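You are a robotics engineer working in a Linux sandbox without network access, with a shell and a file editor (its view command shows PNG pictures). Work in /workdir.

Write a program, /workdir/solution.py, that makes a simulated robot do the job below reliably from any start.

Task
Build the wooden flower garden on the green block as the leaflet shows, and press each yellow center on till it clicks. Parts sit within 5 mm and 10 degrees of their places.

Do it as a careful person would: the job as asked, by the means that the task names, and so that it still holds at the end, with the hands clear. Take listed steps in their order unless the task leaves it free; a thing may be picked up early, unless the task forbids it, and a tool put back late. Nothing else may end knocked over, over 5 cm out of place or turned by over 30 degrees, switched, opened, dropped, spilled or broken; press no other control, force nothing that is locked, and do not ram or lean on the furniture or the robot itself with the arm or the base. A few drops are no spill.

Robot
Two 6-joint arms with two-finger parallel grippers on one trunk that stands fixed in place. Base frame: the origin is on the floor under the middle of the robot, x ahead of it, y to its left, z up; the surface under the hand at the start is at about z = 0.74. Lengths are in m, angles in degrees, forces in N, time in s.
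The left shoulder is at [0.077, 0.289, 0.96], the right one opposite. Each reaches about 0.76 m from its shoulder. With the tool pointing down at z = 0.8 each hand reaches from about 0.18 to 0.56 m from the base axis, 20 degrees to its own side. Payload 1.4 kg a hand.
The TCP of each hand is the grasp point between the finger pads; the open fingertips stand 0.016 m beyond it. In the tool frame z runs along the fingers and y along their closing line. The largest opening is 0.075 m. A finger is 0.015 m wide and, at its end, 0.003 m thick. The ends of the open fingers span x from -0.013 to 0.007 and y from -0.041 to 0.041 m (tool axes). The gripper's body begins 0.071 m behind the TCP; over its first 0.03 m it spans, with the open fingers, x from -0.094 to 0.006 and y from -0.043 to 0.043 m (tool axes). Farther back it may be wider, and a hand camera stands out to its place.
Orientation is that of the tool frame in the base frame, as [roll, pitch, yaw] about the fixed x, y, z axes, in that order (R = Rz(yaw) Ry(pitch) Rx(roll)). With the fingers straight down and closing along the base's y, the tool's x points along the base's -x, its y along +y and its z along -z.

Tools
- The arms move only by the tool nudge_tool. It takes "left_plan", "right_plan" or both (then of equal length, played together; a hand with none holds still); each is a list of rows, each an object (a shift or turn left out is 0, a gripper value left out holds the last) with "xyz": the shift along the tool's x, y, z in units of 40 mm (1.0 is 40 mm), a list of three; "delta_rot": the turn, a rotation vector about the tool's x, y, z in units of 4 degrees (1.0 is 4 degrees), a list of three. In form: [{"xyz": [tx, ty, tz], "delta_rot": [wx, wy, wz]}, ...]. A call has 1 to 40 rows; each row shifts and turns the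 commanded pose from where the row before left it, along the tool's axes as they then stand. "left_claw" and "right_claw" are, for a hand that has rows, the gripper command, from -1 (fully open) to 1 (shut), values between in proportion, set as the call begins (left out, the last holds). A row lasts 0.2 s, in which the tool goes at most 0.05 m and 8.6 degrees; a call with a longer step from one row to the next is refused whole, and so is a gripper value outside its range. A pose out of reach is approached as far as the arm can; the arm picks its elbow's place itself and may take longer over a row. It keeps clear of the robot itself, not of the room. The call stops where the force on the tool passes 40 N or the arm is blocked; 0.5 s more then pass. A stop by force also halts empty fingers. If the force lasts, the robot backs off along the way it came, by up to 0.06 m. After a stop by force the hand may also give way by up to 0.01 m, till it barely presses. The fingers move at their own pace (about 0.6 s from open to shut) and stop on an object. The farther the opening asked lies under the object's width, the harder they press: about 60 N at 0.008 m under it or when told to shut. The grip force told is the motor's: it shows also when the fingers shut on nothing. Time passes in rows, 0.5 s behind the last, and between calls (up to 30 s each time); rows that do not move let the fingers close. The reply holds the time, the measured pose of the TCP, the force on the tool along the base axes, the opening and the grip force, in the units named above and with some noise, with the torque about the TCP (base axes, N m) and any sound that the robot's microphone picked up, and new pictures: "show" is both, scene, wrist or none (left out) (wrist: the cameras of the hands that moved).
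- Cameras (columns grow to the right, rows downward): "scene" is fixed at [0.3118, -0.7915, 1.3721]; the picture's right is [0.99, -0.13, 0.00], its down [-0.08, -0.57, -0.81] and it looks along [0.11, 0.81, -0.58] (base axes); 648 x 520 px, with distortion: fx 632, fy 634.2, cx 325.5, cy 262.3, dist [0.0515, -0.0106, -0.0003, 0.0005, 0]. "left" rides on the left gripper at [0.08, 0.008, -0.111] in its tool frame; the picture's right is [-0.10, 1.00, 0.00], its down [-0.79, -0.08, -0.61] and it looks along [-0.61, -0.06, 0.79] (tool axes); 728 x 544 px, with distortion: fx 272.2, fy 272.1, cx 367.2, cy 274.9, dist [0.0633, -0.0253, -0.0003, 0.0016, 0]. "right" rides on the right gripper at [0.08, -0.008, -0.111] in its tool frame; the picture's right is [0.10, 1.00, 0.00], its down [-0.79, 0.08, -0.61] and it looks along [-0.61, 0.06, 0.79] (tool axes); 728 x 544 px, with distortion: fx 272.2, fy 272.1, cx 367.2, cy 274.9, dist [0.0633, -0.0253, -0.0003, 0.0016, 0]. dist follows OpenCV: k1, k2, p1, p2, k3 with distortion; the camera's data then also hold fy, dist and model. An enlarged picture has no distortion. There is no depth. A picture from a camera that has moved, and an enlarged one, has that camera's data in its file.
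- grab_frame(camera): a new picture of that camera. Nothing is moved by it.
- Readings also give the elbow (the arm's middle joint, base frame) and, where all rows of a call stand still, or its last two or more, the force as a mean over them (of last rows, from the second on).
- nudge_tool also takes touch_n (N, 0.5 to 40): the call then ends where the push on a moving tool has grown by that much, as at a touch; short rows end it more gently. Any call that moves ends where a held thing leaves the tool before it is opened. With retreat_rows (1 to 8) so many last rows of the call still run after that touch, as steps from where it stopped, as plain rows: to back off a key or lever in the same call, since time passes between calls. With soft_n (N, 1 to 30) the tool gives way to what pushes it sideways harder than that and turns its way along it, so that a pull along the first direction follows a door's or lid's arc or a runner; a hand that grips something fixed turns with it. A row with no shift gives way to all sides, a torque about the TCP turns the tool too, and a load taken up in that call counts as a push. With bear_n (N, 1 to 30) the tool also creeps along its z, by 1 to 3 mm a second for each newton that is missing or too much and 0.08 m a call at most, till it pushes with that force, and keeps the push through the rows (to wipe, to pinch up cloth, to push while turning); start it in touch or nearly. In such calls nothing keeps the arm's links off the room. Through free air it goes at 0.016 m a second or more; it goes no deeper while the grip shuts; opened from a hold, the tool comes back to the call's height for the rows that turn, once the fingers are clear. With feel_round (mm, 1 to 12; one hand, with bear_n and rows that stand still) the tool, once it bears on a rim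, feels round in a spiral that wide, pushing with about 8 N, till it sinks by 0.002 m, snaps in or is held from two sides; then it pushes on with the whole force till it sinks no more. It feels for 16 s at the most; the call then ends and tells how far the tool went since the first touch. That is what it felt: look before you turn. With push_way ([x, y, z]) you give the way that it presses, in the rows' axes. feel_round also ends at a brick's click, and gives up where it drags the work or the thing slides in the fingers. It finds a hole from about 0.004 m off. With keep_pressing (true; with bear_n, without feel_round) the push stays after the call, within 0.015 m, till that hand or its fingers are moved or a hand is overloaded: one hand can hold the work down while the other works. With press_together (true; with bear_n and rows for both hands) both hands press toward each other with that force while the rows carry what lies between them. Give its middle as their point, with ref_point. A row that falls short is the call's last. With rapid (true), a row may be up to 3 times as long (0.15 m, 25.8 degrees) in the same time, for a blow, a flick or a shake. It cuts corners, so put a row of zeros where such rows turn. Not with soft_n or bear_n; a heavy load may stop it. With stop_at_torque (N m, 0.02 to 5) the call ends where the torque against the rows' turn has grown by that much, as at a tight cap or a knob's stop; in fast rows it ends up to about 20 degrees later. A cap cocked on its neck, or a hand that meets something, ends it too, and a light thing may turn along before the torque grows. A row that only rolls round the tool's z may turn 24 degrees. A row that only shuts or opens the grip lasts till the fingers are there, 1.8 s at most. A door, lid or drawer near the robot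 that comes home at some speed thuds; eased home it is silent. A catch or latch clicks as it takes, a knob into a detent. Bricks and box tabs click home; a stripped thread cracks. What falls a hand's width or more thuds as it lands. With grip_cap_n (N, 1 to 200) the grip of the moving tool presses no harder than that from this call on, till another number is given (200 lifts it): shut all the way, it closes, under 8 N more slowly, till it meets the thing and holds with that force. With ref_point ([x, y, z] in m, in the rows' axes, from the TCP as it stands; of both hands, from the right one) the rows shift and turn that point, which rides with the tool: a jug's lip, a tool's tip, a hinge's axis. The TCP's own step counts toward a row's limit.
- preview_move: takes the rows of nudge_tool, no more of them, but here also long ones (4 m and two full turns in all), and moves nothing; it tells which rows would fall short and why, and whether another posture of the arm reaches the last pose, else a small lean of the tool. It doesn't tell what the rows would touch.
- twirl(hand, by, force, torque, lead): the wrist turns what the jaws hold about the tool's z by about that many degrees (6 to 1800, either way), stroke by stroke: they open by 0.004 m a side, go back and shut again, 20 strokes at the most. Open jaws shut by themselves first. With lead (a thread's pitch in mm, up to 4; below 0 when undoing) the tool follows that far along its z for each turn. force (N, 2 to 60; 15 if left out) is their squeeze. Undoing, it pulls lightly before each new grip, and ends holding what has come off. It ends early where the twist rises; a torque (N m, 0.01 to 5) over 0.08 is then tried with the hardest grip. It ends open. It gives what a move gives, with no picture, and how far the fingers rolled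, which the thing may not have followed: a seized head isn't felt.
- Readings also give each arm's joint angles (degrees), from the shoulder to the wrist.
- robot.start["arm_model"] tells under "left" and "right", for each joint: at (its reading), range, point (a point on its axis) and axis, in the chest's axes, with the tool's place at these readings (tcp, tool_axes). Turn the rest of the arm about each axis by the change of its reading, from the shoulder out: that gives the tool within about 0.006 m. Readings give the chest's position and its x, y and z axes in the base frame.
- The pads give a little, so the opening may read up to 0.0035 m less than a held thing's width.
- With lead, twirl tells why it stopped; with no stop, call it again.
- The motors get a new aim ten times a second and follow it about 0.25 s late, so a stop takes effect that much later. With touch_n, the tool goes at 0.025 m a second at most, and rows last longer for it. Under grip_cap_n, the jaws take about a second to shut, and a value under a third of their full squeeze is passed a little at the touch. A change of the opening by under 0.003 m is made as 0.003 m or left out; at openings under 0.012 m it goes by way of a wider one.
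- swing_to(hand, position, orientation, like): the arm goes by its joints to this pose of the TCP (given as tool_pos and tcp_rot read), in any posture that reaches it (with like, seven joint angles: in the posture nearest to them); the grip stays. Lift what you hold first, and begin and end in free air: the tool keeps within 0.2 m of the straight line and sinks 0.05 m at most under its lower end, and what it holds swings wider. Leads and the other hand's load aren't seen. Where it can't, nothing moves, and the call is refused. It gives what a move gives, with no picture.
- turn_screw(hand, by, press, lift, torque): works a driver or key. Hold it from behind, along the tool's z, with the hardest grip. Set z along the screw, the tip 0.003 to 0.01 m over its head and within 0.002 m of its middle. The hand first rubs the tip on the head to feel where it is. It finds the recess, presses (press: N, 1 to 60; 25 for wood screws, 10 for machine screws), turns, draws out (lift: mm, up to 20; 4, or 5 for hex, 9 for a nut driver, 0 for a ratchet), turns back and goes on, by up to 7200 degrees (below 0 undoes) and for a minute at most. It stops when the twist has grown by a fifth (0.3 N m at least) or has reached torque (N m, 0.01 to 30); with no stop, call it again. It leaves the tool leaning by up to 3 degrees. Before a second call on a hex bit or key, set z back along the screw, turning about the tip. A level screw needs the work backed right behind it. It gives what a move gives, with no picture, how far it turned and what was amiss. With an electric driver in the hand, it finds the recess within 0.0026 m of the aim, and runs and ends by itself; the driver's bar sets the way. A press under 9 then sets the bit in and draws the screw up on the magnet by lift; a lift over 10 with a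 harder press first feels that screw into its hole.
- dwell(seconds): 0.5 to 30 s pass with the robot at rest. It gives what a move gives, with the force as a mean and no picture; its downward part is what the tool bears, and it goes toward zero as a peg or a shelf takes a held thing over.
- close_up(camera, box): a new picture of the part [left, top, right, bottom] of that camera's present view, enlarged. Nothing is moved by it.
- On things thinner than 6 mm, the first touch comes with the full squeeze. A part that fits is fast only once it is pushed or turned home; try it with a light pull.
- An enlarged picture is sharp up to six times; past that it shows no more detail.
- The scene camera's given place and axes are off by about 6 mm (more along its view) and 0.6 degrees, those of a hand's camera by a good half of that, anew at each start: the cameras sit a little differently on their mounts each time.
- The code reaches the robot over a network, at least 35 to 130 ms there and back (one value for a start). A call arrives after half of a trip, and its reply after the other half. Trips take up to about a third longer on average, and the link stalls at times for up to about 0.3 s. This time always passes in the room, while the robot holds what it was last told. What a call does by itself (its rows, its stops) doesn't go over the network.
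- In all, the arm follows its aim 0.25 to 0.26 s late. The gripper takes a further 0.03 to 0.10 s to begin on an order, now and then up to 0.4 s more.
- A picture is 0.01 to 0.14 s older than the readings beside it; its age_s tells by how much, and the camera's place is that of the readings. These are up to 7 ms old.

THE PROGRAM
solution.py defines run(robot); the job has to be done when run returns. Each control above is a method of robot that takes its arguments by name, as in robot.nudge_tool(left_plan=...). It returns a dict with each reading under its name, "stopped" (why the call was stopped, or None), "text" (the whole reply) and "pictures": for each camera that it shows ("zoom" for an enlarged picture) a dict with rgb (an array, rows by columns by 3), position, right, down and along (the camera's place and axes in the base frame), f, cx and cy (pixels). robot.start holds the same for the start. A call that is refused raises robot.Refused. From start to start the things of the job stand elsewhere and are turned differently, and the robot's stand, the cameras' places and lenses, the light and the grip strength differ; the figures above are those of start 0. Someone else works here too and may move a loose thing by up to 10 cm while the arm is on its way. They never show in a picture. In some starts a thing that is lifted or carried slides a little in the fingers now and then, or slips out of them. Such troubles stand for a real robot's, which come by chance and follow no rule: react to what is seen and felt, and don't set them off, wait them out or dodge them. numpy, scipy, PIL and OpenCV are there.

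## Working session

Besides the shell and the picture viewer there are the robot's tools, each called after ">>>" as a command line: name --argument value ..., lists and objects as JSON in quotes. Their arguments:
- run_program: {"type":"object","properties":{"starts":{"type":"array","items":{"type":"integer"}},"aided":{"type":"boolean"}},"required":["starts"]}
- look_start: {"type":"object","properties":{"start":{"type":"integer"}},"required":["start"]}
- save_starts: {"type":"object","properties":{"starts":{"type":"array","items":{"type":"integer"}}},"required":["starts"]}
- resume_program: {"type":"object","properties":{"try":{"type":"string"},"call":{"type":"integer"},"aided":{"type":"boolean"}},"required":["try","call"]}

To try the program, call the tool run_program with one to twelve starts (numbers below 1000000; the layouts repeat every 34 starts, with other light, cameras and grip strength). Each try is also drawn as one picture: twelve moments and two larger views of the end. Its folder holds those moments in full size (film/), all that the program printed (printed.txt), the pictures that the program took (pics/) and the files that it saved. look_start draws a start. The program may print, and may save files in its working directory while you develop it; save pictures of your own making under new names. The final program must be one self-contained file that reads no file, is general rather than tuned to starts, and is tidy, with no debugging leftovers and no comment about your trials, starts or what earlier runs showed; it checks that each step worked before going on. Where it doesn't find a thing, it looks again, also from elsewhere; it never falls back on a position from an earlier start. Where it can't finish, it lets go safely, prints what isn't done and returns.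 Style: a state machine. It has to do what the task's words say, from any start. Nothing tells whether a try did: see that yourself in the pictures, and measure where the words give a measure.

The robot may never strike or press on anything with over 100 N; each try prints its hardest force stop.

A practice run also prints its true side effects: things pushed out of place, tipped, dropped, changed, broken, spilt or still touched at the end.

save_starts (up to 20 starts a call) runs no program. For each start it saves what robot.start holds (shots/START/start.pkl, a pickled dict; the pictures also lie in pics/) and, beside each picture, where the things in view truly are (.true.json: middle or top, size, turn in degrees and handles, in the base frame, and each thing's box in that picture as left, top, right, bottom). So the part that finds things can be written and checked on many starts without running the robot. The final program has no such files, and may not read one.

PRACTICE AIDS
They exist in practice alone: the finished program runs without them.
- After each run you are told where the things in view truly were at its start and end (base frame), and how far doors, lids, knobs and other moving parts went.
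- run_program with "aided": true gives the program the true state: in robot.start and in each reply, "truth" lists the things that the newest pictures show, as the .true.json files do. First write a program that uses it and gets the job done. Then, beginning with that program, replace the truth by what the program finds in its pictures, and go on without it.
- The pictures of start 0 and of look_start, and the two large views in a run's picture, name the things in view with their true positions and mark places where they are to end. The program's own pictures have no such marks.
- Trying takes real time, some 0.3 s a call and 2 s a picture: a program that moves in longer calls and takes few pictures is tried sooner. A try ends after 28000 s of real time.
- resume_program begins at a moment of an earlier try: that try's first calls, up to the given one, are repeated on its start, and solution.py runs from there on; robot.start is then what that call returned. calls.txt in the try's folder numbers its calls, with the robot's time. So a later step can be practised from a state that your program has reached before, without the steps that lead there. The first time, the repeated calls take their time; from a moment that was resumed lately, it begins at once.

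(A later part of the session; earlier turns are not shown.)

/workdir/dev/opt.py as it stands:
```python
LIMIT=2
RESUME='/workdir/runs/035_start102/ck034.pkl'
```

```bash
cd /workdir && cat src/j_machine.py
```

```text
# --------------------------------------------------------------------------
# The state machine
# --------------------------------------------------------------------------

NAMES = ('lawn', 'holder', 'long stem', 'middling stem', 'short stem', 'fence', 'pink blossom', 'purple blossom',
         'red blossom', 'toadstool', 'leaf', 'leaf', 'leaf', 'center', 'center', 'center')

PATIENCE = 30  # setbacks

# After misses at a mouth the aim goes a little off: along the line of sight, where pictures are least sure, and across.
DITHER = np.array([(0, 0), (0, 0), (0.8, 0), (-0.8, 0), (0, 0.7), (0, -0.7), (1.5, 0), (-1.5, 0)]) * MM

# Where to look round from: the hand, its x and y, heading and lean.  The first round is always made.
FIRST_ROUND = (('right', 0.24, -0.14, 0, 10), ('right', 0.24, -0.26, 0, 0), ('right', 0.36, -0.32, 20, 0),
               ('right', 0.36, -0.20, -40, 10), ('right', 0.44, -0.20, 0, 10),
               ('left', 0.24, -0.02, 0, 10), ('left', 0.36, 0.04, -20, 10), ('left', 0.36, 0.28, -80, 0))
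SECOND_ROUND = (('left', 0.36, 0.22, 40, 0), ('left', 0.28, 0.28, -80, 0), ('left', 0.24, 0.04, 0, 0),
                ('right', 0.44, -0.26, 0, 20), ('right', 0.40, -0.26, -60, 30), ('right', 0.32, -0.44, 40, 0))


class Gardener:
    """Each state is a method that does its piece of work, checks it, and returns the next state."""

    def __init__(self, robot):
        belief = Belief()
        self.things = [Thing(belief, name) for name in NAMES]
        self.lawn, self.holder, self.steps = *self.things[:2], leaflet(self.things)
        self.hands = {name: Worker(robot, belief, name, self.things) for name in ('right', 'left')}
        self.hand, self.step, self.haul, self.part = self.hands['right'], self.steps[0], None, None
        self.target = np.eye(4)  # the tool pose that the hand is bound for
        self.origin = np.eye(4)  # where the held part was picked up
        self.turn = 0.0  # which of the part's equal poses it is put on in
        self.aside = np.zeros(3)  # how far off its seat it is aimed
        self.tries = collections.Counter()  # at each gate
        self.sights = self.blind = self.setbacks = 0
        self.in_the_way, self.inspected, self.trouble = [], False, None

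    def run(self, state):
        while state:
            try:
                state = state()
            except Exception as trouble:  # a refused call or a senseless picture is a setback like any other
                self.trouble, self.setbacks = str(trouble), self.setbacks + 1
                state = self.recover if self.setbacks < PATIENCE + 6 else self.report

    # Helpers

    def use(self, hand):
        """Only one hand works at a time; the other waits at its own side."""
        for other in self.hands.values():
            if other is not hand and not other.parked:
                self.hand = other
                other.park()
        self.hand = hand

    def able_hands(self):
        return [hand for hand in self.hands.values() if hand.has_bearings]

    def look_from(self, name, x, y, heading, lean):
        self.use(self.hands[name])
        T = pose([x, y, 0.99], tool_turn(heading * DEG, lean * DEG))
        self.hand.travel(inverse(T, self.hand.side), show='wrist')
        self.hand.view().review()

    def look_at(self, thing, rank):
        """Take the camera to a thing, to the vantage of that rank.  False if there is none."""
        poses = vantages(self.able_hands(), thing, self.things)
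        if poses:
            hand, T = poses[rank % len(poses)]
            self.use(hand)
            hand.travel(hand.reach(T), FULL_OPENING, show='wrist')
        return bool(poses)

    def study(self, thing):
        """Find out from near by whether and how a loose thing lies where it is believed to."""
        if not self.look_at(thing, 2 * self.step.searches - 2):
            return thing.forget()
        view = self.hand.view()
        view.review()
        if thing.found and not self.hand.close_up(view, apply(thing.world(), thing.shape.corners)).find(thing):
            thing.forget()

    def flower(self, step):
        """The done steps whose parts move when this step's part is touched: a stem and all that is on it."""
        root = step.part if step.base is self.lawn else step.base
        return [other for other in self.steps if other.part and root in (other.part, other.base)]

    def unsettle(self, step):
        """Allow for a stem having toppled to another side of its hole, and for what is on it having turned."""
        for other in self.flower(step):
            if other.part is not self.hand.load:
                other.part.put(other.base, other.seat @ at_mm(yaw=yaw_of(other.part.local)), other.play())

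    def glance(self, view, step):
        for other in self.flower(step):
            view.glance(other.part)

    def spun_fit(self, view, step):
        """The fit of a part that may have spun far round on its stem.  None unless enough of it shows."""
        part, yaw = step.part, yaw_of(step.part.local)

        def trial(spin, restarts):
            part.put(step.base, step.seat @ at_mm(yaw=yaw + spin), step.play() + spread([0, 0, 2], 0))
            fit = view.fit(part, restarts)
            sight, coloured = view.filled(part, fit.T) if fit else (0, 0)
            return fit if sight > 0.12 and coloured > 0.6 else None

        spins = np.arange(0, 360 // part.kind.symmetry, 20) * DEG
        return trial(0, 12) or trial(max(spins, key=lambda spin: view.merit(part, trial(spin, 3))), 12)

    def remedy(self, step):
        """The step by whose part an askew part is righted and the turn that this takes, or None for now.

        A leaf under a blossom is out of reach.  So the blossom is turned to match it, and then both ride round
        with the stem when the center is turned.  Under its center, a blossom drags the stem part of the way.
        """
        flower = self.flower(step)
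        if len(flower) < 3 or step is flower[0] or step.force:
            return step, -step.twist
        leaf, blossom, capped = *flower[1:3], len(flower) > 3
        twist = leaf.twist * (leaf.verdict == 'askew' or capped)
        apart = wrap(twist - blossom.twist, 60 * DEG)
        if abs(apart) > 5 * DEG or step is blossom and not twist:
            return blossom, apart * (1 + 0.6 * capped)
        return (flower[3], apart / 2 - twist) if capped else None

    def grasp_pose(self):
        part, grip = self.part, self.haul.grip
        way = room_for(part, self.things).best(self.hand, part, part.handy(), grip)
        self.target = way.T @ grip.T
        return self.target if way.cost < NEVER else None

    def vacant(self, T):
        """Whether the held part has room at T.  Upright, a stem or the fence goes back into the holder."""
        stands = self.part.name in HOLDER_PLACES and tilt_of(T) < 25 * DEG
        return stands or room_for(self.part, self.things).gap(self.part.shape, T) > 0

    def tool_at(self, up):
        """Where the tool has to be for the held part to be so far above its goal."""
        goal = self.haul.spot if self.haul.spot is not None else self.step.goal()
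        if self.haul.spot is not None:
            return shifted(goal @ pose(turn=rot_z(self.turn)), up * UP) @ inv(self.part.local)
        return goal @ pose(up * UP + self.aside, rot_z(self.turn)) @ inv(self.part.local)

    def offset(self):
        """Where the held part's foot is from the seat that it is aimed at, along the seat's axes."""
        return apply(inv(self.step.goal()), self.part.world()[:3, 3]) - self.aside

    def meeting(self):
        """Points around the held part's foot and around the mouth that it goes to."""
        foot = self.part.shape.points[self.part.shape.points[:, 2] < 0.02]
        mouth = box((-9, 9), (-9, 9), (-20 * (self.step.base is not self.lawn), 0)) * MM + self.step.depth * UP
        return np.vstack([apply(self.part.world(), foot), apply(self.step.goal(), mouth)])

    def hover(self, gate, tolerances):
        """Come down to just over a gate, again and again until lined up.  False if something is in the way."""
        inner = gate < self.step.depth
        for allowed in np.array(tolerances) * MM + 0.3 * MM * inner:
            offset = self.offset()
            if norm(offset[:2]) < allowed and gate + 0.8 * MM < offset[2] < gate + 6.5 * MM:
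                break
            self.hand.settle(self.tool_at(gate + 3.2 * MM), self.tool_at(gate + (10 if inner else 13) * MM))
            if self.offset()[2] > gate + 10 * MM:
                return False
        return True

    def sink(self, height, slack=3.2 * MM):
        """Lower the held part to a height above its seat.  False if it does not get there."""
        self.hand.glide(self.tool_at(height), 0.004)
        return self.offset()[2] < max(height + slack, 6 * MM)

    def get_through(self, gate, tries):
        """Line up over a gate and sink through it, with a new aim after each miss."""
        heading = yaw_of(inv(self.step.goal()) @ self.hand.world())
        for _ in range(tries):
            self.aside = rot_z(heading)[:, :2] @ DITHER[self.tries[gate] % len(DITHER)]
            self.tries[gate] += 1
            if (self.hover(gate, (0.55, 0.55, 0.65, 0.8, 1.0, 1.3))
                    and (not self.step.gentle or self.sink(gate - 2.7 * MM, 1.9 * MM)) and self.sink(gate - 5.5 * MM)):
                return True
        return False

    def take_up(self, haul):
        self.haul, self.part, self.aside = haul, haul.part, np.zeros(3)
        self.sights = self.blind = 0
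        self.tries.clear()
        return self.approach

    # States

    def survey(self):
        for vantage in FIRST_ROUND + SECOND_ROUND:
            if vantage in FIRST_ROUND or not all(thing.found for thing in self.things):
                self.look_from(*vantage)
        self.in_the_way = [thing for thing in self.things if thing.name in {step.name for step in self.steps[5:]}]
        return self.choose

    def prepare(self):
        """Move a part while it can still be reached, if the flowers would hem it in."""
        part = self.in_the_way.pop()
        haul = part.found and self.lawn.found and plan_ahead(self.steps, part, self.able_hands(), self.things)
        return self.take_up(haul) if haul else self.choose

    def choose(self):
        """See to the parts that are on, then take up the next step with the part and grip that suit it best."""
        unseen = [step for step in self.steps if step.part and not step.verdict and step.looks < 4]
        askew = [step for step in self.steps if step.verdict == 'askew' and step.fixes < 7 and self.remedy(step)]
        undone = [step for step in self.steps if not step.part][:1]
        if self.setbacks >= PATIENCE:
            return self.finish
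        if self.in_the_way:
            return self.prepare
        if unseen:
            self.step = max(unseen[::-1], key=lambda step: step.name == 'leaf')  # where a leaf shows, its flower does
            return self.inspect
        if askew:
            askew[0].fixes += 1
            self.step, spin = self.remedy(askew[0])
            self.step.part.spin = np.clip(spin, -50 * DEG, 50 * DEG)
            haul = plan_straightening(self.step.part, self.able_hands(), self.things)
            return self.take_up(haul) if haul.cost < NEVER else self.choose
        if not undone and not self.inspected:
            self.inspected = True
            for step in self.steps:
                step.verdict, step.looks = None, 0
            return self.choose
        if not undone or undone[0].hauls >= 16 or undone[0].searches >= 6:
            return self.finish
        self.step = step = undone[0]
        step.hauls += 1
        hauls = [plan(step, thing, self.able_hands(), self.things) for thing in self.things
                 if thing.name == step.name and thing.found and not thing.placed]
        return self.take_up(min(hauls, key=COST)) if hauls and min(hauls, key=COST).cost < NEVER else self.search

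    def search(self):
        """Look afresh at the step's parts, and everywhere for the missing.  They may have fallen over."""
        self.step.searches += 1
        sought = [thing for thing in self.things if thing.name == self.step.name and not thing.placed]
        for thing in sought:
            if thing.found:
                self.study(thing)
            elif self.step.searches > 1:
                thing.lose()
            elif thing.last_seen is not None:
                thing.lay(thing.last_seen)
                self.study(thing)
        for vantage in FIRST_ROUND + SECOND_ROUND:
            if not all(thing.certain for thing in sought):
                self.look_from(*vantage)
        return self.choose

    def approach(self):
        """Hover over the part, or else where it shows well, and see exactly where it is now."""
        self.use(self.haul.hand)
        hand, part, T = self.hand, self.part, self.grasp_pose()
        if T is None:
            return self.choose
        T = shifted(T, HOVER * UP)
        if in_view(hand, T, part) < 0.5 and not part.placed:
            T = next((other for _, other in vantages([hand], part, self.things) if in_view(hand, other, part) > 0.7), T)
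        hand.travel(hand.reach(T), self.haul.grip.wide, show='wrist')
        before, view = part.world(), hand.view()
        part.stir()
        view.review()
        if not part.found or norm(part.world()[:3, 3] - before[:3, 3]) > 0.02:
            return self.choose
        part.stir()
        if part.placed:
            self.unsettle(self.step)
            self.glance(view, self.step)
        close = hand.close_up(view, apply(part.world(), part.shape.corners))
        if not (close.find(part) if part.fallen or not part.upright else close.observe(part, 12) or part.placed):
            part.forget()
            raise Setback(f'the {part.name} cannot be made out')
        return self.grip

    def grip(self):
        """Come down, see that the part still lies between the fingers, and shut them."""
        hand, part, grip, T = self.hand, self.part, self.haul.grip, self.grasp_pose()
        if T is None:
            return self.choose
        if norm((hand.world() - shifted(T, HOVER * UP)) * [1, 1, 1, 10]) > 0.5:
            hand.travel(hand.reach(shifted(T, HOVER * UP)))
        hand.glide(shifted(T, (HOVER - 8 * MM) * UP), free=True)
        for _ in range(3):
            if norm((hand.world() - T)[:2, 3]) > 2 * MM:
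                hand.settle(shifted(T, (HOVER - 8 * MM) * UP), shifted(T, HOVER * UP))
        hand.glide(T, 0.007)
        miss = (hand.world() - T)[:3, 3]
        if miss[2] > 1.5 * MM or norm(miss) > 3 * MM:
            hand.glide(shifted(T, -0.6 * miss), 0.004)
        view = hand.view()
        sight, coloured = view.filled(part)
        if not (view.observe(part, 3) or view.fit(part, least=0.35) or coloured > 0.5 or sight < 0.2 or part.placed):
            part.forget()
            raise Setback(f'the {part.name} is no longer there')
        T = nearest_equal(part, part.handy(), T @ inv(grip.T)) @ grip.T
        hand.fingers(0)
        if not -4.5 * MM < hand.opening - grip.width < 3 * MM:
            raise Setback(f'the fingers missed the {part.name}')
        miss = pose_twist(inv(hand.world()) @ T) * [1, 0, 1, 0, 1, 0]  # the pads square up the rest
        self.origin = part.handy()
        part.put(hand, twist_pose(miss) @ inv(grip.T), np.zeros((6, 6)))
        hand.load, packed, part.packed, part.fallen = part, part.packed, False, False
        hand.loosen(0.5)
        if part.placed:
            return self.straighten
        if packed:  # it would jam in the holder unless it stands upright
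            foot = apply(part.world(), HOLE_DEPTH / 2 * MM * UP) - (HOLE_DEPTH / 2 - 2) * MM * UP
            hand.glide(pose(foot, rot_z(yaw_of(part.world()))) @ inv(part.local), 0.004)
            hand.lift(HOLE_DEPTH * MM, stride=0.006)
            self.holder.stir(3, 3)
        hand.lift(HOVER - packed * HOLE_DEPTH * MM)
        return self.carry

    def carry(self):
        """Bring the part to where the camera sees both it and what it goes onto."""
        hand, part, step, grip, spot = self.hand, self.part, self.step, self.haul.grip, self.haul.spot
        if spot is None:
            goal = step.goal()
            way = room_for(part, self.things, onto=step.base).best(hand, part, goal, grip, step)
        else:
            goal, way = spot, room_for(part, self.things).best(hand, part, spot, grip)
        self.target, self.turn = way.T @ grip.T, yaw_of(inv(goal) @ way.T)
        poses = sight_poses(hand, step, self.tool_at(step.depth)) if spot is None else [self.tool_at(0.03)]
        self.sights += 1
        if way.cost >= NEVER or not poses or self.sights > 10:
            return self.put_away if spot is None else self.let_go
        hand.travel(hand.reach(poses[self.blind % min(len(poses), 6)]), show='wrist')
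        return self.sight if spot is None else self.set_down

    def sight(self):
        """Measure the held part and what it goes onto in the same pictures."""
        hand, part, step = self.hand, self.part, self.step
        view, expected = hand.view(), step.goal()
        self.unsettle(step)
        if not view.take_bearings(self.lawn):
            raise Setback('the lawn is not in sight')
        if norm(step.goal()[:3, 3] - expected[:3, 3]) > 0.02:
            return self.carry
        if self.blind:
            hand.see_load(view, 1 + min(self.blind, 3))
        self.glance(view, step)
        close = hand.close_up(view, self.meeting())
        held = hand.see_load(close)
        riders = [other.part for other in self.flower(step) if 'blossom' in other.name]
        riders = [close.observe(rider, 6) for rider in riders]
        base = close.observe(step.base, 15)
        if not held or 'stem' in part.name and self.blind < 3 and not held.confirms(np.zeros(3), 4.2 * MM):
            self.blind += 1
            return self.carry
        tip = (step.seat[2, 3] + step.depth) * UP
        if step.base is not self.lawn and not any(riders) and not (base and base.confirms(tip, 2.9 * MM)):
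            self.blind += 1
            return self.carry
        for thing in [part] + [other.part for other in self.flower(step)]:
            view.observe(thing, 3)
        tips = apply(inv(part.local), finger_shape(round(hand.opening / MM), False).corners)
        slid = tips[:, 2].min() < -1.0 * MM and step.force or tilt_of(self.haul.grip.T @ part.local) > 20 * DEG
        return self.put_away if slid else self.line_up

    def line_up(self):
        """Hold the part just over the mouth, and make sure of it in a last look."""
        hand, part, step = self.hand, self.part, self.step
        self.hover(step.depth, (1.0, 1.5))
        view = hand.view()
        hand.loosen(0.15)
        if not view.accept(self.lawn, view.fit(self.lawn, 2, least=0.5)) and view.filled(self.lawn)[0] > 0.4:
            return self.back_out
        close = hand.close_up(view, self.meeting())
        if not close.accept(part, close.fit(part, 3, least=part.kind.support - 0.1)):
            return self.back_out
        close.observe(step.base, 3)
        for other in self.flower(step):
            (close if 'blossom' in other.name else view).observe(other.part, 2)
        return self.enter

    def enter(self):
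        """Lower the part bit by bit, and feel from how far it sinks whether it goes on."""
        step, last = self.step, 3 * MM if self.step.force else -0.7 * MM
        self.hand.clicks = 0
        for gate, tries in step.gates:
            if gate < step.depth and not self.sink(gate + 3.2 * MM) or not self.get_through(gate, tries):
                return self.back_out
        heights = gate - np.array([11.5, 21, 31]) * MM
        if not all(self.sink(height) for height in [*heights[heights > last + 2 * MM], last]):
            return self.back_out
        return self.press if step.force else self.release

    def back_out(self):
        """Lift the part clear, to measure everything afresh from another side."""
        self.hand.glide(self.tool_at(self.step.depth + 14 * MM), 0.01)
        self.hand.loosen(0.4)
        self.blind, self.aside = self.blind + 1, np.zeros(3)
        return self.carry

    def press(self):
        """Press a center on along its stem, harder and harder, until it clicks."""
        hand, along = self.hand, -self.step.goal()[:3, 2]
        force = 0
        while force < 37 and not hand.clicks:
            force += 3
            if not hand.bear(self.tool_at(self.offset()[2] - 0.6 * MM), force * along):
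                break
            self.aside = self.aside - 0.6 * (self.offset() + self.aside) * [1, 1, 0]  # against drifting sideways
        for force in np.linspace(force * (not hand.adrift), 0, 4)[1:]:
            self.aside = self.aside * 0.4 * (not hand.adrift)
            hand.bear(self.tool_at(self.offset()[2] + 1.2 * MM), force * along)
        return self.plumb if hand.clicks else self.back_out

    def straighten(self):
        """Turn a part that is on about its stem, and put it down on its seat."""
        hand, part, step = self.hand, self.part, self.step
        hand.see_load(hand.view())
        free = step is self.flower(step)[-1] and not step.force  # then it is lifted, to leave its stem at rest
        yaw, height, arc = yaw_of(inv(step.goal()) @ part.world()), self.offset()[2] + 1.5 * MM * free, []
        for self.turn in np.linspace(yaw, yaw + part.spin, 6):
            arc.append(hand.reach(self.tool_at(height)))
        hand.move(arc, 0.006, free=False)
        hand.glide(self.tool_at(-0.3 * MM), 0.004)
        return self.plumb

    def plumb(self):
        """Bring the part straight over its stem's hole, for a flower that is let go at a lean stays so."""
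        hand, part = self.hand, self.part
        part.placed, self.aside = True, np.zeros(3)
        view = hand.view()
        view.accept(self.lawn, view.fit(self.lawn, 2, least=0.5))
        hand.see_load(hand.close_up(view, apply(part.world(), part.shape.corners)))
        self.unsettle(self.step)
        height = self.offset()[2]
        for allowed in np.array([1.0, 1.2, 1.5, 2.0]) * MM:
            if norm(self.offset()[:2]) > allowed:
                hand.glide(self.tool_at(height), 0.004)
        return self.release

    def release(self):
        """Open the fingers and rise.  The flower, and in the end the whole garden, is to be checked anew."""
        hand, part, step = self.hand, self.part, self.step
        hand.fingers(self.haul.grip.slack)
        part.put(step.base, step.seat, step.play())
        hand.load, hand.burden, part.placed, step.part, self.inspected = None, np.zeros(6), True, part, False
        for other in self.flower(step):
            other.verdict, other.looks, other.doubts = None, 0, 0
        hand.lift(max(step.depth + 0.015, HOVER), show='wrist')
        return self.check

    def inspect(self):
        """Go and look at a part that is on, from a new side each time."""
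        self.step.looks += 1
        return self.check if self.look_at(self.step.part, 2 * self.step.looks - 2) else self.choose

    def check(self):
        """Judge how the step's part sits and all else that shares its stem, and whether a finished flower leans."""
        hand, steps = self.hand, self.flower(self.step)
        view = hand.view()
        self.unsettle(self.step)
        if not view.take_bearings(self.lawn):
            return self.choose
        self.glance(view, self.step)
        parts = [apply(step.part.world(), step.part.shape.corners) for step in steps[len(steps) > 1:]]
        close = hand.close_up(view, np.vstack(parts))
        view.observe(steps[0].part, 6)
        for step in steps[::-1]:
            part = step.part
            part.doubt(spread([0, 0, 2], 0))
            spins = step.base is not self.lawn and part.kind.symmetry < ROUND
            if close.accept(part, self.spun_fit(close, step) if spins else close.fit(part, 12)):
                error = inv(step.seat) @ part.local
                step.twist = wrap(yaw_of(error), 2 * np.pi / part.kind.symmetry) * spins
                high = error[2, 3] > 3.5 * MM and not step.force  # a center has clicked
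                step.verdict, step.doubts = 'askew' if abs(step.twist) > 6 * DEG or high else 'good', 0
            elif len(steps) > 1 and step is steps[0]:
                step.verdict = steps[1].verdict and 'good'
            else:
                sight, coloured = view.filled(part)
                step.doubts += sight > 0.5 and coloured < 0.25
                if step.doubts >= 2:
                    step.part, step.verdict = None, None
                    part.lose()
        top = steps[-1]
        if top.force and top.verdict:
            lean = inv(self.lawn.world() @ steps[0].seat) @ top.part.world()
            top.verdict = 'askew' if norm(lean[:2, 3]) > 3 * MM else 'good'
        return self.choose

    def put_away(self):
        """Give up on this grip, and choose a place for the part: where it came from, or else a free spot."""
        hand, part, space = self.hand, self.part, room_for(self.part, self.things)
        hand.mishaps.append(self.target)
        places = [T for rest in part.kind.rests + part.kind.tumbles for T in spots(part, self.things, rest)]
        options = (space.best(hand, part, T, self.haul.grip) for T in [self.origin] + places)
        way = next((way for way in options if way.cost < 12 and self.vacant(way.T)), None)
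        self.haul = self.haul._replace(spot=way.T if way else self.origin)
        self.sights, self.setbacks = 0, self.setbacks + 1
        return self.carry if way else self.let_go

    def set_down(self):
        """Put the part on its spot."""
        hand, part, spot = self.hand, self.part, self.haul.spot
        view = hand.view()
        view.review()
        if not self.vacant(spot):
            return self.put_away
        hand.see_load(hand.close_up(view, apply(part.world(), part.shape.corners)))
        hand.settle(self.tool_at(0.021), self.tool_at(0.03))
        hand.glide(self.tool_at(-1.5 * MM), 0.006)
        hand.fingers(self.haul.grip.wide)
        hand.load, part.fallen = None, bool(part.kind.tumbles) and tilt_of(spot) > 15 * DEG
        part.lay(settled(spot), 3, 5)
        if part.name in HOLDER_PLACES and part.upright:
            part.eyes, part.packed = [], True
        hand.lift(HOVER)
        return self.choose

    def let_go(self):
        """With nowhere to put the part, lower it onto whatever is below and open the fingers."""
        hand, part = self.hand, self.hand.load
        drop = part.cloud()[:, 2].min() - TABLE
        hand.send([shifted(hand.aim, -down * UP) for down in np.arange(0.005, drop + 0.006, 0.005)], touch_n=8)
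        hand.fingers(self.haul.grip.wide)
        hand.load, part.placed, part.fallen = None, False, True
        part.lay(part.world(), 10, 10)
        hand.withdraw()
        return self.choose

    def recover(self):
        """Get clear, and go on from what the hand still holds."""
        hand, part = self.hand, self.hand.load
        if part and part.placed:
            return self.release
        if part and not hand.holding:
            hand.load = None
            part.lose()
            part.lay(pose([*part.world()[:2, 3], TABLE]))
        else:
            hand.mishaps.append(self.target)
        if hand.squeeze > 10 and not hand.load:
            hand.fingers(self.haul.grip.wide)
        if hand.world()[2, 3] < 0.98:
            hand.withdraw()
        if hand.load:
            return self.carry if self.setbacks < PATIENCE else self.let_go
        hand.view().review()
        return self.choose

    def finish(self):
        """Take both hands clear of the garden."""
        for hand in self.hands.values():
            self.hand = hand
            hand.park()
        return self.report

    def report(self):
        """Tell what is not done, if anything."""
        faults = {'Not put on': [step for step in self.steps if not step.part],
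                  'Askew': [step for step in self.steps if step.part and step.verdict == 'askew'],
                  'Put on but not checked': [step for step in self.steps if step.part and not step.verdict]}
        for fault, steps in faults.items():
            if steps:
                print(f'{fault}:', ', '.join(step.name for step in steps))
        if any(faults.values()) and self.trouble:
            print('The last setback:', self.trouble)


def run(robot):
    gardener = Gardener(robot)
    gardener.run(gardener.survey)
```

```bash
cd /workdir && cat src/g_sight.py src/f_things.py
```

```text
# --------------------------------------------------------------------------
# Seeing: keeping the belief in step with the pictures
# --------------------------------------------------------------------------

SEARCH_GRID = np.stack(np.meshgrid(np.arange(0.14, 0.76, CELL), np.arange(-0.66, 0.46, CELL), 0, indexing='ij'),
                       -1)[:, :, 0]


def peaks(answers, least, apart):
    """The cells of the highest few answers."""
    for _ in range(4):
        row, column = np.unravel_index(answers.argmax(), answers.shape)
        if answers[row, column] < least:
            return
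        yield row, column
        cv2.circle(answers, (int(column), int(row)), int(apart / CELL) + 2, 0, -1)


class Hand(Arm):
    """An arm with its camera, whose true mount is found from how the fingers show."""

    def __init__(self, robot, belief, name):
        super().__init__(robot, belief, name)
        picture = Picture(robot.start['pictures'][name])
        self.camera, self.has_bearings = Frame(belief), False
        self.mishaps = []  # tool poses at which something went wrong
        self.dice = np.random.default_rng(0)
        self.camera.put(self, inv(self.told) @ picture.told, spread(3, 0.35))
        guess, cov, _ = belief.relation(self.camera, self)
        palm = Shape('dark', [box((-99, 9), (-70, 70), (-100, -42))])
        fit = Fit(picture, finger_shape(round(self.opening / MM), False), guess, cov, [(palm, guess)])
        if fit.support > 0.5:
            belief.learn(self.camera, self, fit)

    @property
    def shape(self):
        return finger_shape(round(self.opening / MM), True)


class View:
    """One picture of a hand's camera, held against the believed things."""

    def __init__(self, hand, data, things):
        self.hand, self.picture, self.things = hand, Picture(data), things
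        self.belief, self.camera = hand.belief, hand.camera

    def screens(self, thing):
        back, lawn = inv(self.camera.world()), self.things[0]
        others = [(self.hand.shape, self.hand.world()), *solids(self.things, thing)]
        others += [(HOLES, lawn.world())] * (thing.kind.colour == 'green' and lawn.found)
        return [(shape, back @ T) for shape, T in others]

    def sees(self, points, screens):
        """Which points of the camera's frame are in the picture and behind no screen."""
        free = self.picture.shows(self.picture.project(points)) & (points[:, 2] > 0.02)
        for screen, place in screens:
            back = inv(place)
            free[free] = ~screen.hides(back[:3, 3], apply(back, points[free]), 0.5 * MM)
        return free

    def filled(self, thing, T=None):
        """The share of a thing that is in sight, and the share of that which shows its colour."""
        T = inv(self.camera.world()) @ thing.world() if T is None else T
        points = thing.shape.core(thing.kind.colour)
        points = apply(T, points[~STALK.hides(inv(T)[:3, 3], points, 0)] if thing.shape is TOADSTOOL else points)
        free = self.sees(points + unit(points) * -4 * MM, self.screens(thing))
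        if not free.any():
            return 0.0, 0.0
        columns, rows = np.int32(self.picture.project(points[free]) + 0.5).T
        return free.mean(), self.picture.mask(thing.kind.colour)[rows, columns].mean()

    def fit(self, thing, restarts=0, start=None, least=None):
        """The best fit of a thing near where it is believed to be, or near a start.  None if it is poor."""
        guess, cov, _ = self.belief.relation(self.camera, thing)
        scope = None if start is None else spread(3 + 40 * thing.shape.radius, 4)
        screens, dice = self.screens(thing), self.hand.dice
        best = Fit(self.picture, thing.shape, guess, cov, screens, start, scope)
        for attempt in range(restarts):
            if best.support > 0.96:
                break
            if start is None and (attempt % 3 != 1 or best.support < 0.25):
                around, scatter, scope = guess, cov * (attempt > 0), cov / 6
            elif best.support > 0.25:
                around, scatter, scope = best.T, best.cov * 100, best.cov * 400
            else:
                break
            around = around @ twist_pose(dice.multivariate_normal(np.zeros(6), scatter))
            best = max(best, Fit(self.picture, thing.shape, guess, cov, screens, around, scope),
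                       key=lambda fit: fit.count)
        change = pose_twist(inv(guess) @ best.T)
        least = (least or thing.kind.support) - thing.kind.dots * (self.picture.f > 500)
        return best if best.support > least and best.count >= 9 and change @ inv(cov) @ change < 45 else None

    def observe(self, thing, restarts=0, start=None):
        return self.accept(thing, self.fit(thing, restarts, start))

    def glance(self, thing):
        """Let a fit move a thing's estimate, but leave the last word to a closer view."""
        fit = self.fit(thing, 6)
        if fit:
            self.belief.learn(self.camera, thing, fit, for_good=False)
        return fit

    def accept(self, thing, fit):
        """Learn from a fit, if there is one.  A large correction is fitted anew before it counts."""
        if fit and norm(pose_twist(inv(fit.guess) @ fit.T)[3:5]) > 1.5 * DEG:
            self.belief.learn(self.camera, thing, fit, for_good=False)
            fit = self.fit(thing, 6, fit.T) or fit
        if fit:
            self.belief.learn(self.camera, thing, fit)
            thing.eyes.append(self.camera.world()[:3, 3])
        return fit

    def track(self, thing):
        """Observe a loose thing where it was, or else close by."""
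        fit = self.observe(thing)
        if not fit and self.filled(thing)[0] > 0.4:
            cov = self.belief.cov.copy()
            thing.stir(6, 8)
            fit = self.fit(thing, 6, least=thing.kind.support + 0.1)
            if not (fit and self.merit(thing, fit) > 0 and self.accept(thing, fit)):
                self.belief.cov, fit = cov, None
        return fit

    def guesses(self, thing, around=None, within=0):
        """Sets of rival poses on the table where a thing's colour has the form of its footprint."""
        picture, back = self.picture, inv(self.camera.world())
        mask = np.float32(picture.mask(thing.kind.colour))
        for other in self.things:
            if other.found and other is not thing and other.kind.colour == thing.kind.colour:
                pixels = picture.project(apply(back @ other.world(), other.shape.points))
                for lump in other.shape.lumps:
                    cv2.fillConvexPoly(mask, cv2.convexHull(np.int32(np.clip(pixels[lump], -3000, 3000))), 0)
        ground = SEARCH_GRID.copy()
        for block in self.things[:2]:
            if block.found and thing.fallen:
                over = np.abs(apply(inv(block.world()), SEARCH_GRID + TABLE * UP)) < block.shape.points.max(0)
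                ground[over[..., 0] & over[..., 1], 2] = -block.shape.points[:, 2].min()
        near = 1 if around is None else np.float32(norm(SEARCH_GRID - around * [1, 1, 0], axis=2) < within)
        for rest in thing.rests:
            grid = apply(back, ground + rest.height * UP)
            above = cv2.remap(mask, np.float32(picture.project(grid)), None, cv2.INTER_LINEAR) * (grid[..., 2] > 0.03)
            answers = np.array([cv2.filter2D(above, -1, rest.stamp(yaw), borderType=cv2.BORDER_CONSTANT)
                                for yaw in rest.yaws])
            for cell in peaks(answers.max(0) * near, 0.42 if thing.name != 'holder' else 0.3, rest.reach):
                yaw = rest.yaws[answers[:, cell[0], cell[1]].argmax()]
                yield [pose(ground[cell], rot_z(yaw + turn)) @ rest.T for turn in rest.rival_turns]

    def merit(self, thing, fit):
        """How well the picture bears a fit out.  The holder is known best by the stems that stand in it."""
        stems = [other.name for other in self.things if other.packed and 'stem' in other.name]
        if not fit or thing.name != 'holder' or not stems:
            return fit.count * fit.support if fit else 0
        posts = [(*HOLDER_PLACES[name], z) for name in stems for z in range(6, 50, 4)]
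        pixels = self.picture.project(apply(fit.T, np.array(posts) * MM))
        columns, rows = np.int32(pixels[self.picture.shows(pixels)] + 0.5).T
        return fit.count * (self.picture.mask('green')[rows, columns].sum() / len(posts) - 0.3)

    def find(self, thing):
        """Search for a thing, and for how it lies.  Where the picture leaves that open, it stands upright."""
        back, holder = inv(self.camera.world()), self.things[1]
        if thing.packed and holder.found:
            thing.put(holder, at_mm(*HOLDER_PLACES[thing.name], -HOLE_DEPTH), np.zeros((6, 6)))
            thing.stir()
            if self.track(thing):
                return True
        last, finds = thing.world() if thing.found else thing.last_seen, []
        near = () if last is None else (apply(last, thing.shape.middle), 0.05 if thing.found else 0.18)
        for T in itertools.chain([last] * thing.found, *self.guesses(thing, *near)):
            thing.lay(T)
            fit = self.fit(thing, 3, back @ T)
            if self.merit(thing, fit) > 0:
                sight, coloured = self.filled(thing, fit.T)
                if sight > 0.6 and coloured > thing.kind.support - 0.15:
                    finds.append((-self.merit(thing, fit) - 6 * (thing.upright and not thing.fallen), T, fit.T))
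        for _, T, start in sorted(finds, key=COST):
            thing.lay(T)
            if self.observe(thing, 0, start):
                return True
        return False

    def take_bearings(self, lawn):
        """The lawn block tells how far off a hand's readings are.  False if this picture cannot be trusted."""
        if not lawn.found:
            return self.find(lawn)
        if self.accept(lawn, self.fit(lawn, 2, least=0.58 if self.hand.has_bearings else None)):
            return True
        if self.hand.has_bearings and self.filled(lawn)[0] < 0.5:
            return True
        for rivals in self.guesses(lawn):
            T = min(rivals, key=lambda T: abs(wrap(yaw_of(T) - yaw_of(lawn.world()))))
            start = inv(self.camera.world()) @ T
            for _ in range(2):
                if self.observe(lawn, 3, start):
                    return True
                self.hand.doubt(ARM_DOUBT / 10)
                lawn.doubt(spread([40, 40, 0], [0, 0, 15]))
        return False

    def review(self):
        """Check every thing that is not in a hand or in its place, and search for the missing."""
        if not self.take_bearings(self.things[0]):
            return
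        self.hand.has_bearings = True
        loose = [thing for thing in self.things[1:] if not thing.placed and not isinstance(thing.parent, Hand)]
        for thing in loose:
            if thing.found and not self.track(thing):
                sight, coloured = self.filled(thing)
                gone = sight > 0.6 and coloured < 0.3 and not self.fit(thing, least=0.45)  # glare spares the outline
                if gone or sight > 0.8 and not (thing.certain and thing.upright):
                    thing.forget()
        for thing in loose:
            if not thing.found:
                self.find(thing)

# --------------------------------------------------------------------------
# The things of the job
# --------------------------------------------------------------------------

HOLE_DEPTH = 18
CELL = 2 * MM
NEVER = 1000.0  # the cost of what cannot be done


class Rest:
    """A way in which a shape can lie, tilted by so many degrees, and its coloured footprint from above."""

    def __init__(self, shape, colour, tilt, symmetry):
        turn, self.symmetry = rot_y(tilt * DEG), 1 if 0 < tilt < 180 else symmetry
        self.T = pose([0, 0, TABLE - (shape.points @ turn[2]).min()], turn)
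        lumps = [apply(self.T, shape.points[lump]) for lump, own in zip(shape.lumps, shape.colours) if own == colour]
        corners = np.vstack(lumps)
        middle = (corners.min(0) + corners.max(0)) / 2
        self.T[:2, 3] -= middle[:2]
        self.height = (middle[2] + corners[:, 2].max()) / 2
        self.lumps = [(lump - middle)[:, :2] for lump in lumps]
        self.reach = max(norm(lump, axis=1).max() for lump in self.lumps)
        steps = int(np.ceil(2 * np.pi / self.symmetry * self.reach / (7 * MM)))
        self.yaws = np.arange(steps) * 2 * np.pi / self.symmetry / steps
        rivals = 1 if self.symmetry > 1 else 2 if self.reach > 0.04 else 10  # a footprint leaves these turns open
        self.rival_turns = np.arange(rivals) * 2 * np.pi / rivals

    @functools.lru_cache(maxsize=None)
    def stamp(self, yaw):
        """A filter that answers 1 where the colour fills the footprint and not the band around it."""
        half = int(self.reach / CELL) + 7
        inside = np.zeros((2 * half + 1, 2 * half + 1), np.uint8)
        for lump in self.lumps:
            cells = lump @ rot_z(yaw)[:2, :2].T / CELL + half
            cv2.fillConvexPoly(inside, cv2.convexHull(np.int32(cells[:, ::-1] * 8)), 1, shift=3)
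        away = cv2.distanceTransform(1 - inside, cv2.DIST_L2, 3)
        band = (away > 2) & (away < 6)
        return np.float32(inside / inside.sum() - band / band.sum())


class Kind:
    """What things of a kind share.  Symmetry is the number of equal turns about the upright axis.

    It lies on the table at one of the tilts, and after a fall also at one of the tumbles (degrees).
    The swivel is how many degrees it may turn about its axis between the pads, and the dots are
    the share of its outline that painted dots spoil in an enlarged picture.
    """

    def __init__(self, shape, colour, symmetry, holds=(), tilts=(0,), tumbles=(), swivel=0, dots=0):
        self.shape, self.colour, self.symmetry, self.holds, self.swivel = shape, colour, symmetry, holds, swivel
        self.support, self.dots = 0.5 if colour == 'wood' else 0.68, dots
        self.rests, self.tumbles = ([Rest(shape, colour, tilt, symmetry) for tilt in some] for some in (tilts, tumbles))


# The place of the finger pads (mm), the hand's heading (degrees), the width (mm), and the cost of putting it on so.
# A hold that never serves for that is a way to get a fallen part out of a tight place.
Hold = collections.namedtuple('Hold', 'pads heading width cost', defaults=[0])

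ROUND = 24
KINDS = {
    'lawn': Kind(LAWN, 'lawn', 1),
    'holder': Kind(HOLDER, 'wood', 1),
    'fence': Kind(fence_shape(), 'white', 2, [Hold((x, 0, 47), 0, 6, (x - 9) ** 2 / 900) for x in range(-54, 19, 18)],
                  tilts=()),
    'toadstool': Kind(TOADSTOOL, 'red', ROUND, [Hold((0, 0, 36), 0, 32)], dots=0.12,
                      tumbles=(72.5, 95, 123, 152, 180)),
    'leaf': Kind(leaf_shape(), 'green', 2, [Hold((0, 0, 8), 90, 60), Hold((17, 0, 8), 0, 20),
                                            Hold((-17, 0, 8), 0, 20, 2)], swivel=6),
    'center': Kind(CENTER, 'yellow', ROUND, [Hold((0, 0, 9), 0, 19)], tumbles=(22, 90, 180)),
    **{name + ' stem': Kind(stem_shape(height), 'green', ROUND, tilts=(), tumbles=[94 if name == 'short' else 88],
                            holds=[Hold((0, 0, height - 36), 0, 8),
                                   *(Hold((0, 0, z), 0, 8, NEVER) for z in (12, height - 76, height - 24))])
       for name, height in STEM_HEIGHTS.items()},
    **{colour + ' blossom': Kind(blossom_shape(colour), colour, 6, [Hold((0, 0, 8), 90, 55)], swivel=3)
       for colour in ('pink', 'purple', 'red')},
}


class Thing(Frame):
    """A block or part.  Its parent is the hand or thing that carries it; on the table it has none."""

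    def __init__(self, belief, name):
        super().__init__(belief)
        self.name, self.kind, self.shape = name, KINDS[name], KINDS[name].shape
        self.eyes, self.placed, self.packed, self.fallen = [], False, name in HOLDER_PLACES, False
        self.spin = 0.0  # the turn that it is to be given on its stem
        self.last_seen = None  # while it is missing, it is sought near this pose, which is kept clear

    @property
    def found(self):
        return bool(self.eyes) and (not isinstance(self.parent, Thing) or self.parent.found)

    @property
    def certain(self):
        """Seen from two places well apart, which rules out a likeness printed on the leaflet."""
        return self.found and (self.parent is not None or norm(np.ptp(self.eyes, axis=0)) > 0.04)

    @property
    def upright(self):
        return tilt_of(self.world()) < 25 * DEG

    @property
    def rests(self):
        return self.kind.rests + (self.kind.tumbles if self.fallen else [])

    def forget(self):
        """It is not as it was believed to be.  It may have fallen over, or have been moved with its holder."""
        if self.certain:
            self.last_seen, self.fallen = self.world(), self.fallen or bool(self.kind.tumbles and not self.packed)
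        self.eyes = []
        if self.packed and self.parent:
            self.parent.eyes = []

    def lose(self):
        """It has fallen, and may lie anywhere and anyhow."""
        self.eyes, self.last_seen, self.placed, self.packed, self.fallen = [], None, False, False, True

    def lay(self, T, shift=60, turn=25):
        """Believe it to lie on the table at T, give or take so many mm and degrees."""
        self.put(None, T, np.zeros((6, 6)))
        self.stir(shift, turn)

    def stir(self, shift=2, turn=3):
        """Allow for a loose thing having been nudged."""
        if self.parent is None:
            lever = carry(pose(self.local[:3, 3] - apply(self.local, self.shape.middle), self.local[:3, :3]))
            rise, rock = (min(shift, 4), min(turn, 8)) if self.fallen else (0.3, 0.15 if self.upright else 1.5)
            self.doubt(lever @ spread([shift, shift, rise], [rock, rock, turn]) @ lever.T)
        elif self.packed:
            self.doubt(spread(0.6, np.array([0.5, 0.1, 0.15] if self.name == 'fence' else 0.85) * min(turn, 5)))

    def handy(self):
        """The pose to grip it at.  The fence has play in the holder and is tipped away from the stems."""
        if self.name != 'fence' or not self.packed:
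            return self.world()
        return self.world() @ at_mm(z=9) @ pose(turn=rot_x(4 * DEG)) @ at_mm(z=-9)

    def cloud(self):
        T = self.world() if self.found else self.last_seen
        return np.zeros((0, 3)) if T is None else apply(T, self.shape.cloud)


def solids(things, *but):
    """The shapes and poses of all that may be in a camera's way."""
    return [(TRUNK_PLATE, np.eye(4))] + [(thing.shape, thing.world()) for thing in things
                                         if thing.found and thing not in but]
```

```bash
cd /workdir && export OMP_NUM_THREADS=1 && printf 'LIMIT=99\n' > dev/opt.py && sh dev/mk.sh dev/trace.py dev/opt.py && time python3 dev/mock.py 2 2>&1 | tail -8; cat dev/s.sh dev/odd.sh; cat dev/judge.py
```

```text
Not put on: center
calls 345 sim 695 real 168
[('lon', 0, 28, -18), ('mid', 75, 28, -18), ('sho', -75, 28, -18), ('fen', -35, -34, -17), ('pin', -75, 28, 67), ('pur', 1, 28, 132), ('red', 75, 28, 97), ('toa', 76, -31, -18), ('lea', -75, 28, 25), ('lea', 75, 28, 55), ('lea', 0, 28, 90), ('cen', -75, 28, 76), ('cen', -13, 43, 110), ('cen', 76, 28, 106)]
#!/bin/sh
# sh dev/s.sh RUN [from to] : compact trace without the harmless hidden-stem fails
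python3 /workdir/dev/sm.py "$@" | sed -E 's/ !(shor|midd|long)#[0-9]+\(\.[0-9]+\)//g; s/(\*-?[0-9]+N\([^)]*\))( \*-?[0-9]+N\([^)]*\))+/\1/g' | cut -c1-${W:-330}
#!/bin/sh
# notable lines of all runs with a prefix
for r in /workdir/runs/$1*; do n=$(basename $r); echo "== $n $(grep -E '^(Not put|Askew|Put on)' $r/printed.txt | head -2 | tr '\n' ' ') $(grep -i 'hardest' $r/printed.txt)"; W=${W:-260} sh /workdir/dev/s.sh $n | grep -E 'CRASH|RECOVER|STRAIGHT|PUT_AWAY|SEARCH|LET_GO|STOP|X .*X |: *$|thud' | sed -E 's/ I@[0-9]+ \{[^}!?]*\}//g'; done
# reads lines "START L x y yaw; k x y z yaw; ..." (mm, degrees; k: s stem, l leaf, p/u/r blossom, f, t, c) from a report
import sys,numpy as np
P={'s':[(-75,28,799.5),(0,28,832),(75,28,814.5)],'l':[(-75,28,795.5),(0,28,860.5),(75,28,825.5)],'p':[(-75,28,837.5)],'u':[(0,28,902.5)],'r':[(75,28,867.5)],
   'c':[(-75,28,851),(0,28,916),(75,28,881)],'f':[(-35,-35,778)],'t':[(76,-31,774.5)]}
for line in sys.stdin:
    if not line.strip(): continue
    head,*parts=[p.split() for p in line.split(';') if p.strip()]; x0,y0,a=map(float,head[2:]); c,s=np.cos(np.radians(a)),np.sin(np.radians(a)); got={}
    for k,*v in parts:
        v=list(map(float,v)); p=np.array([c*(v[0]-x0)+s*(v[1]-y0),-s*(v[0]-x0)+c*(v[1]-y0),v[2]])
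        d,i=min((np.linalg.norm(p-q),i) for i,q in enumerate(P[k])); per={'l':180,'f':180,'p':60,'u':60,'r':60}.get(k)
        got[k+str(i)]=(d,abs((v[3]-a+per/2)%per-per/2) if per else 0)
    wd=max(got,key=lambda k:got[k][0]); wa=max(got,key=lambda k:got[k][1])
    print(head[0],'places %d/14'%len(got),'worst %.1f mm (%s) %.0f deg (%s)'%(got[wd][0],wd,got[wa][1],wa),'OK' if len(got)==14 and got[wd][0]<=5 and got[wa][1]<=10 else 'FAIL')
real	2m48.277s
user	2m47.829s
sys	0m0.835s
```

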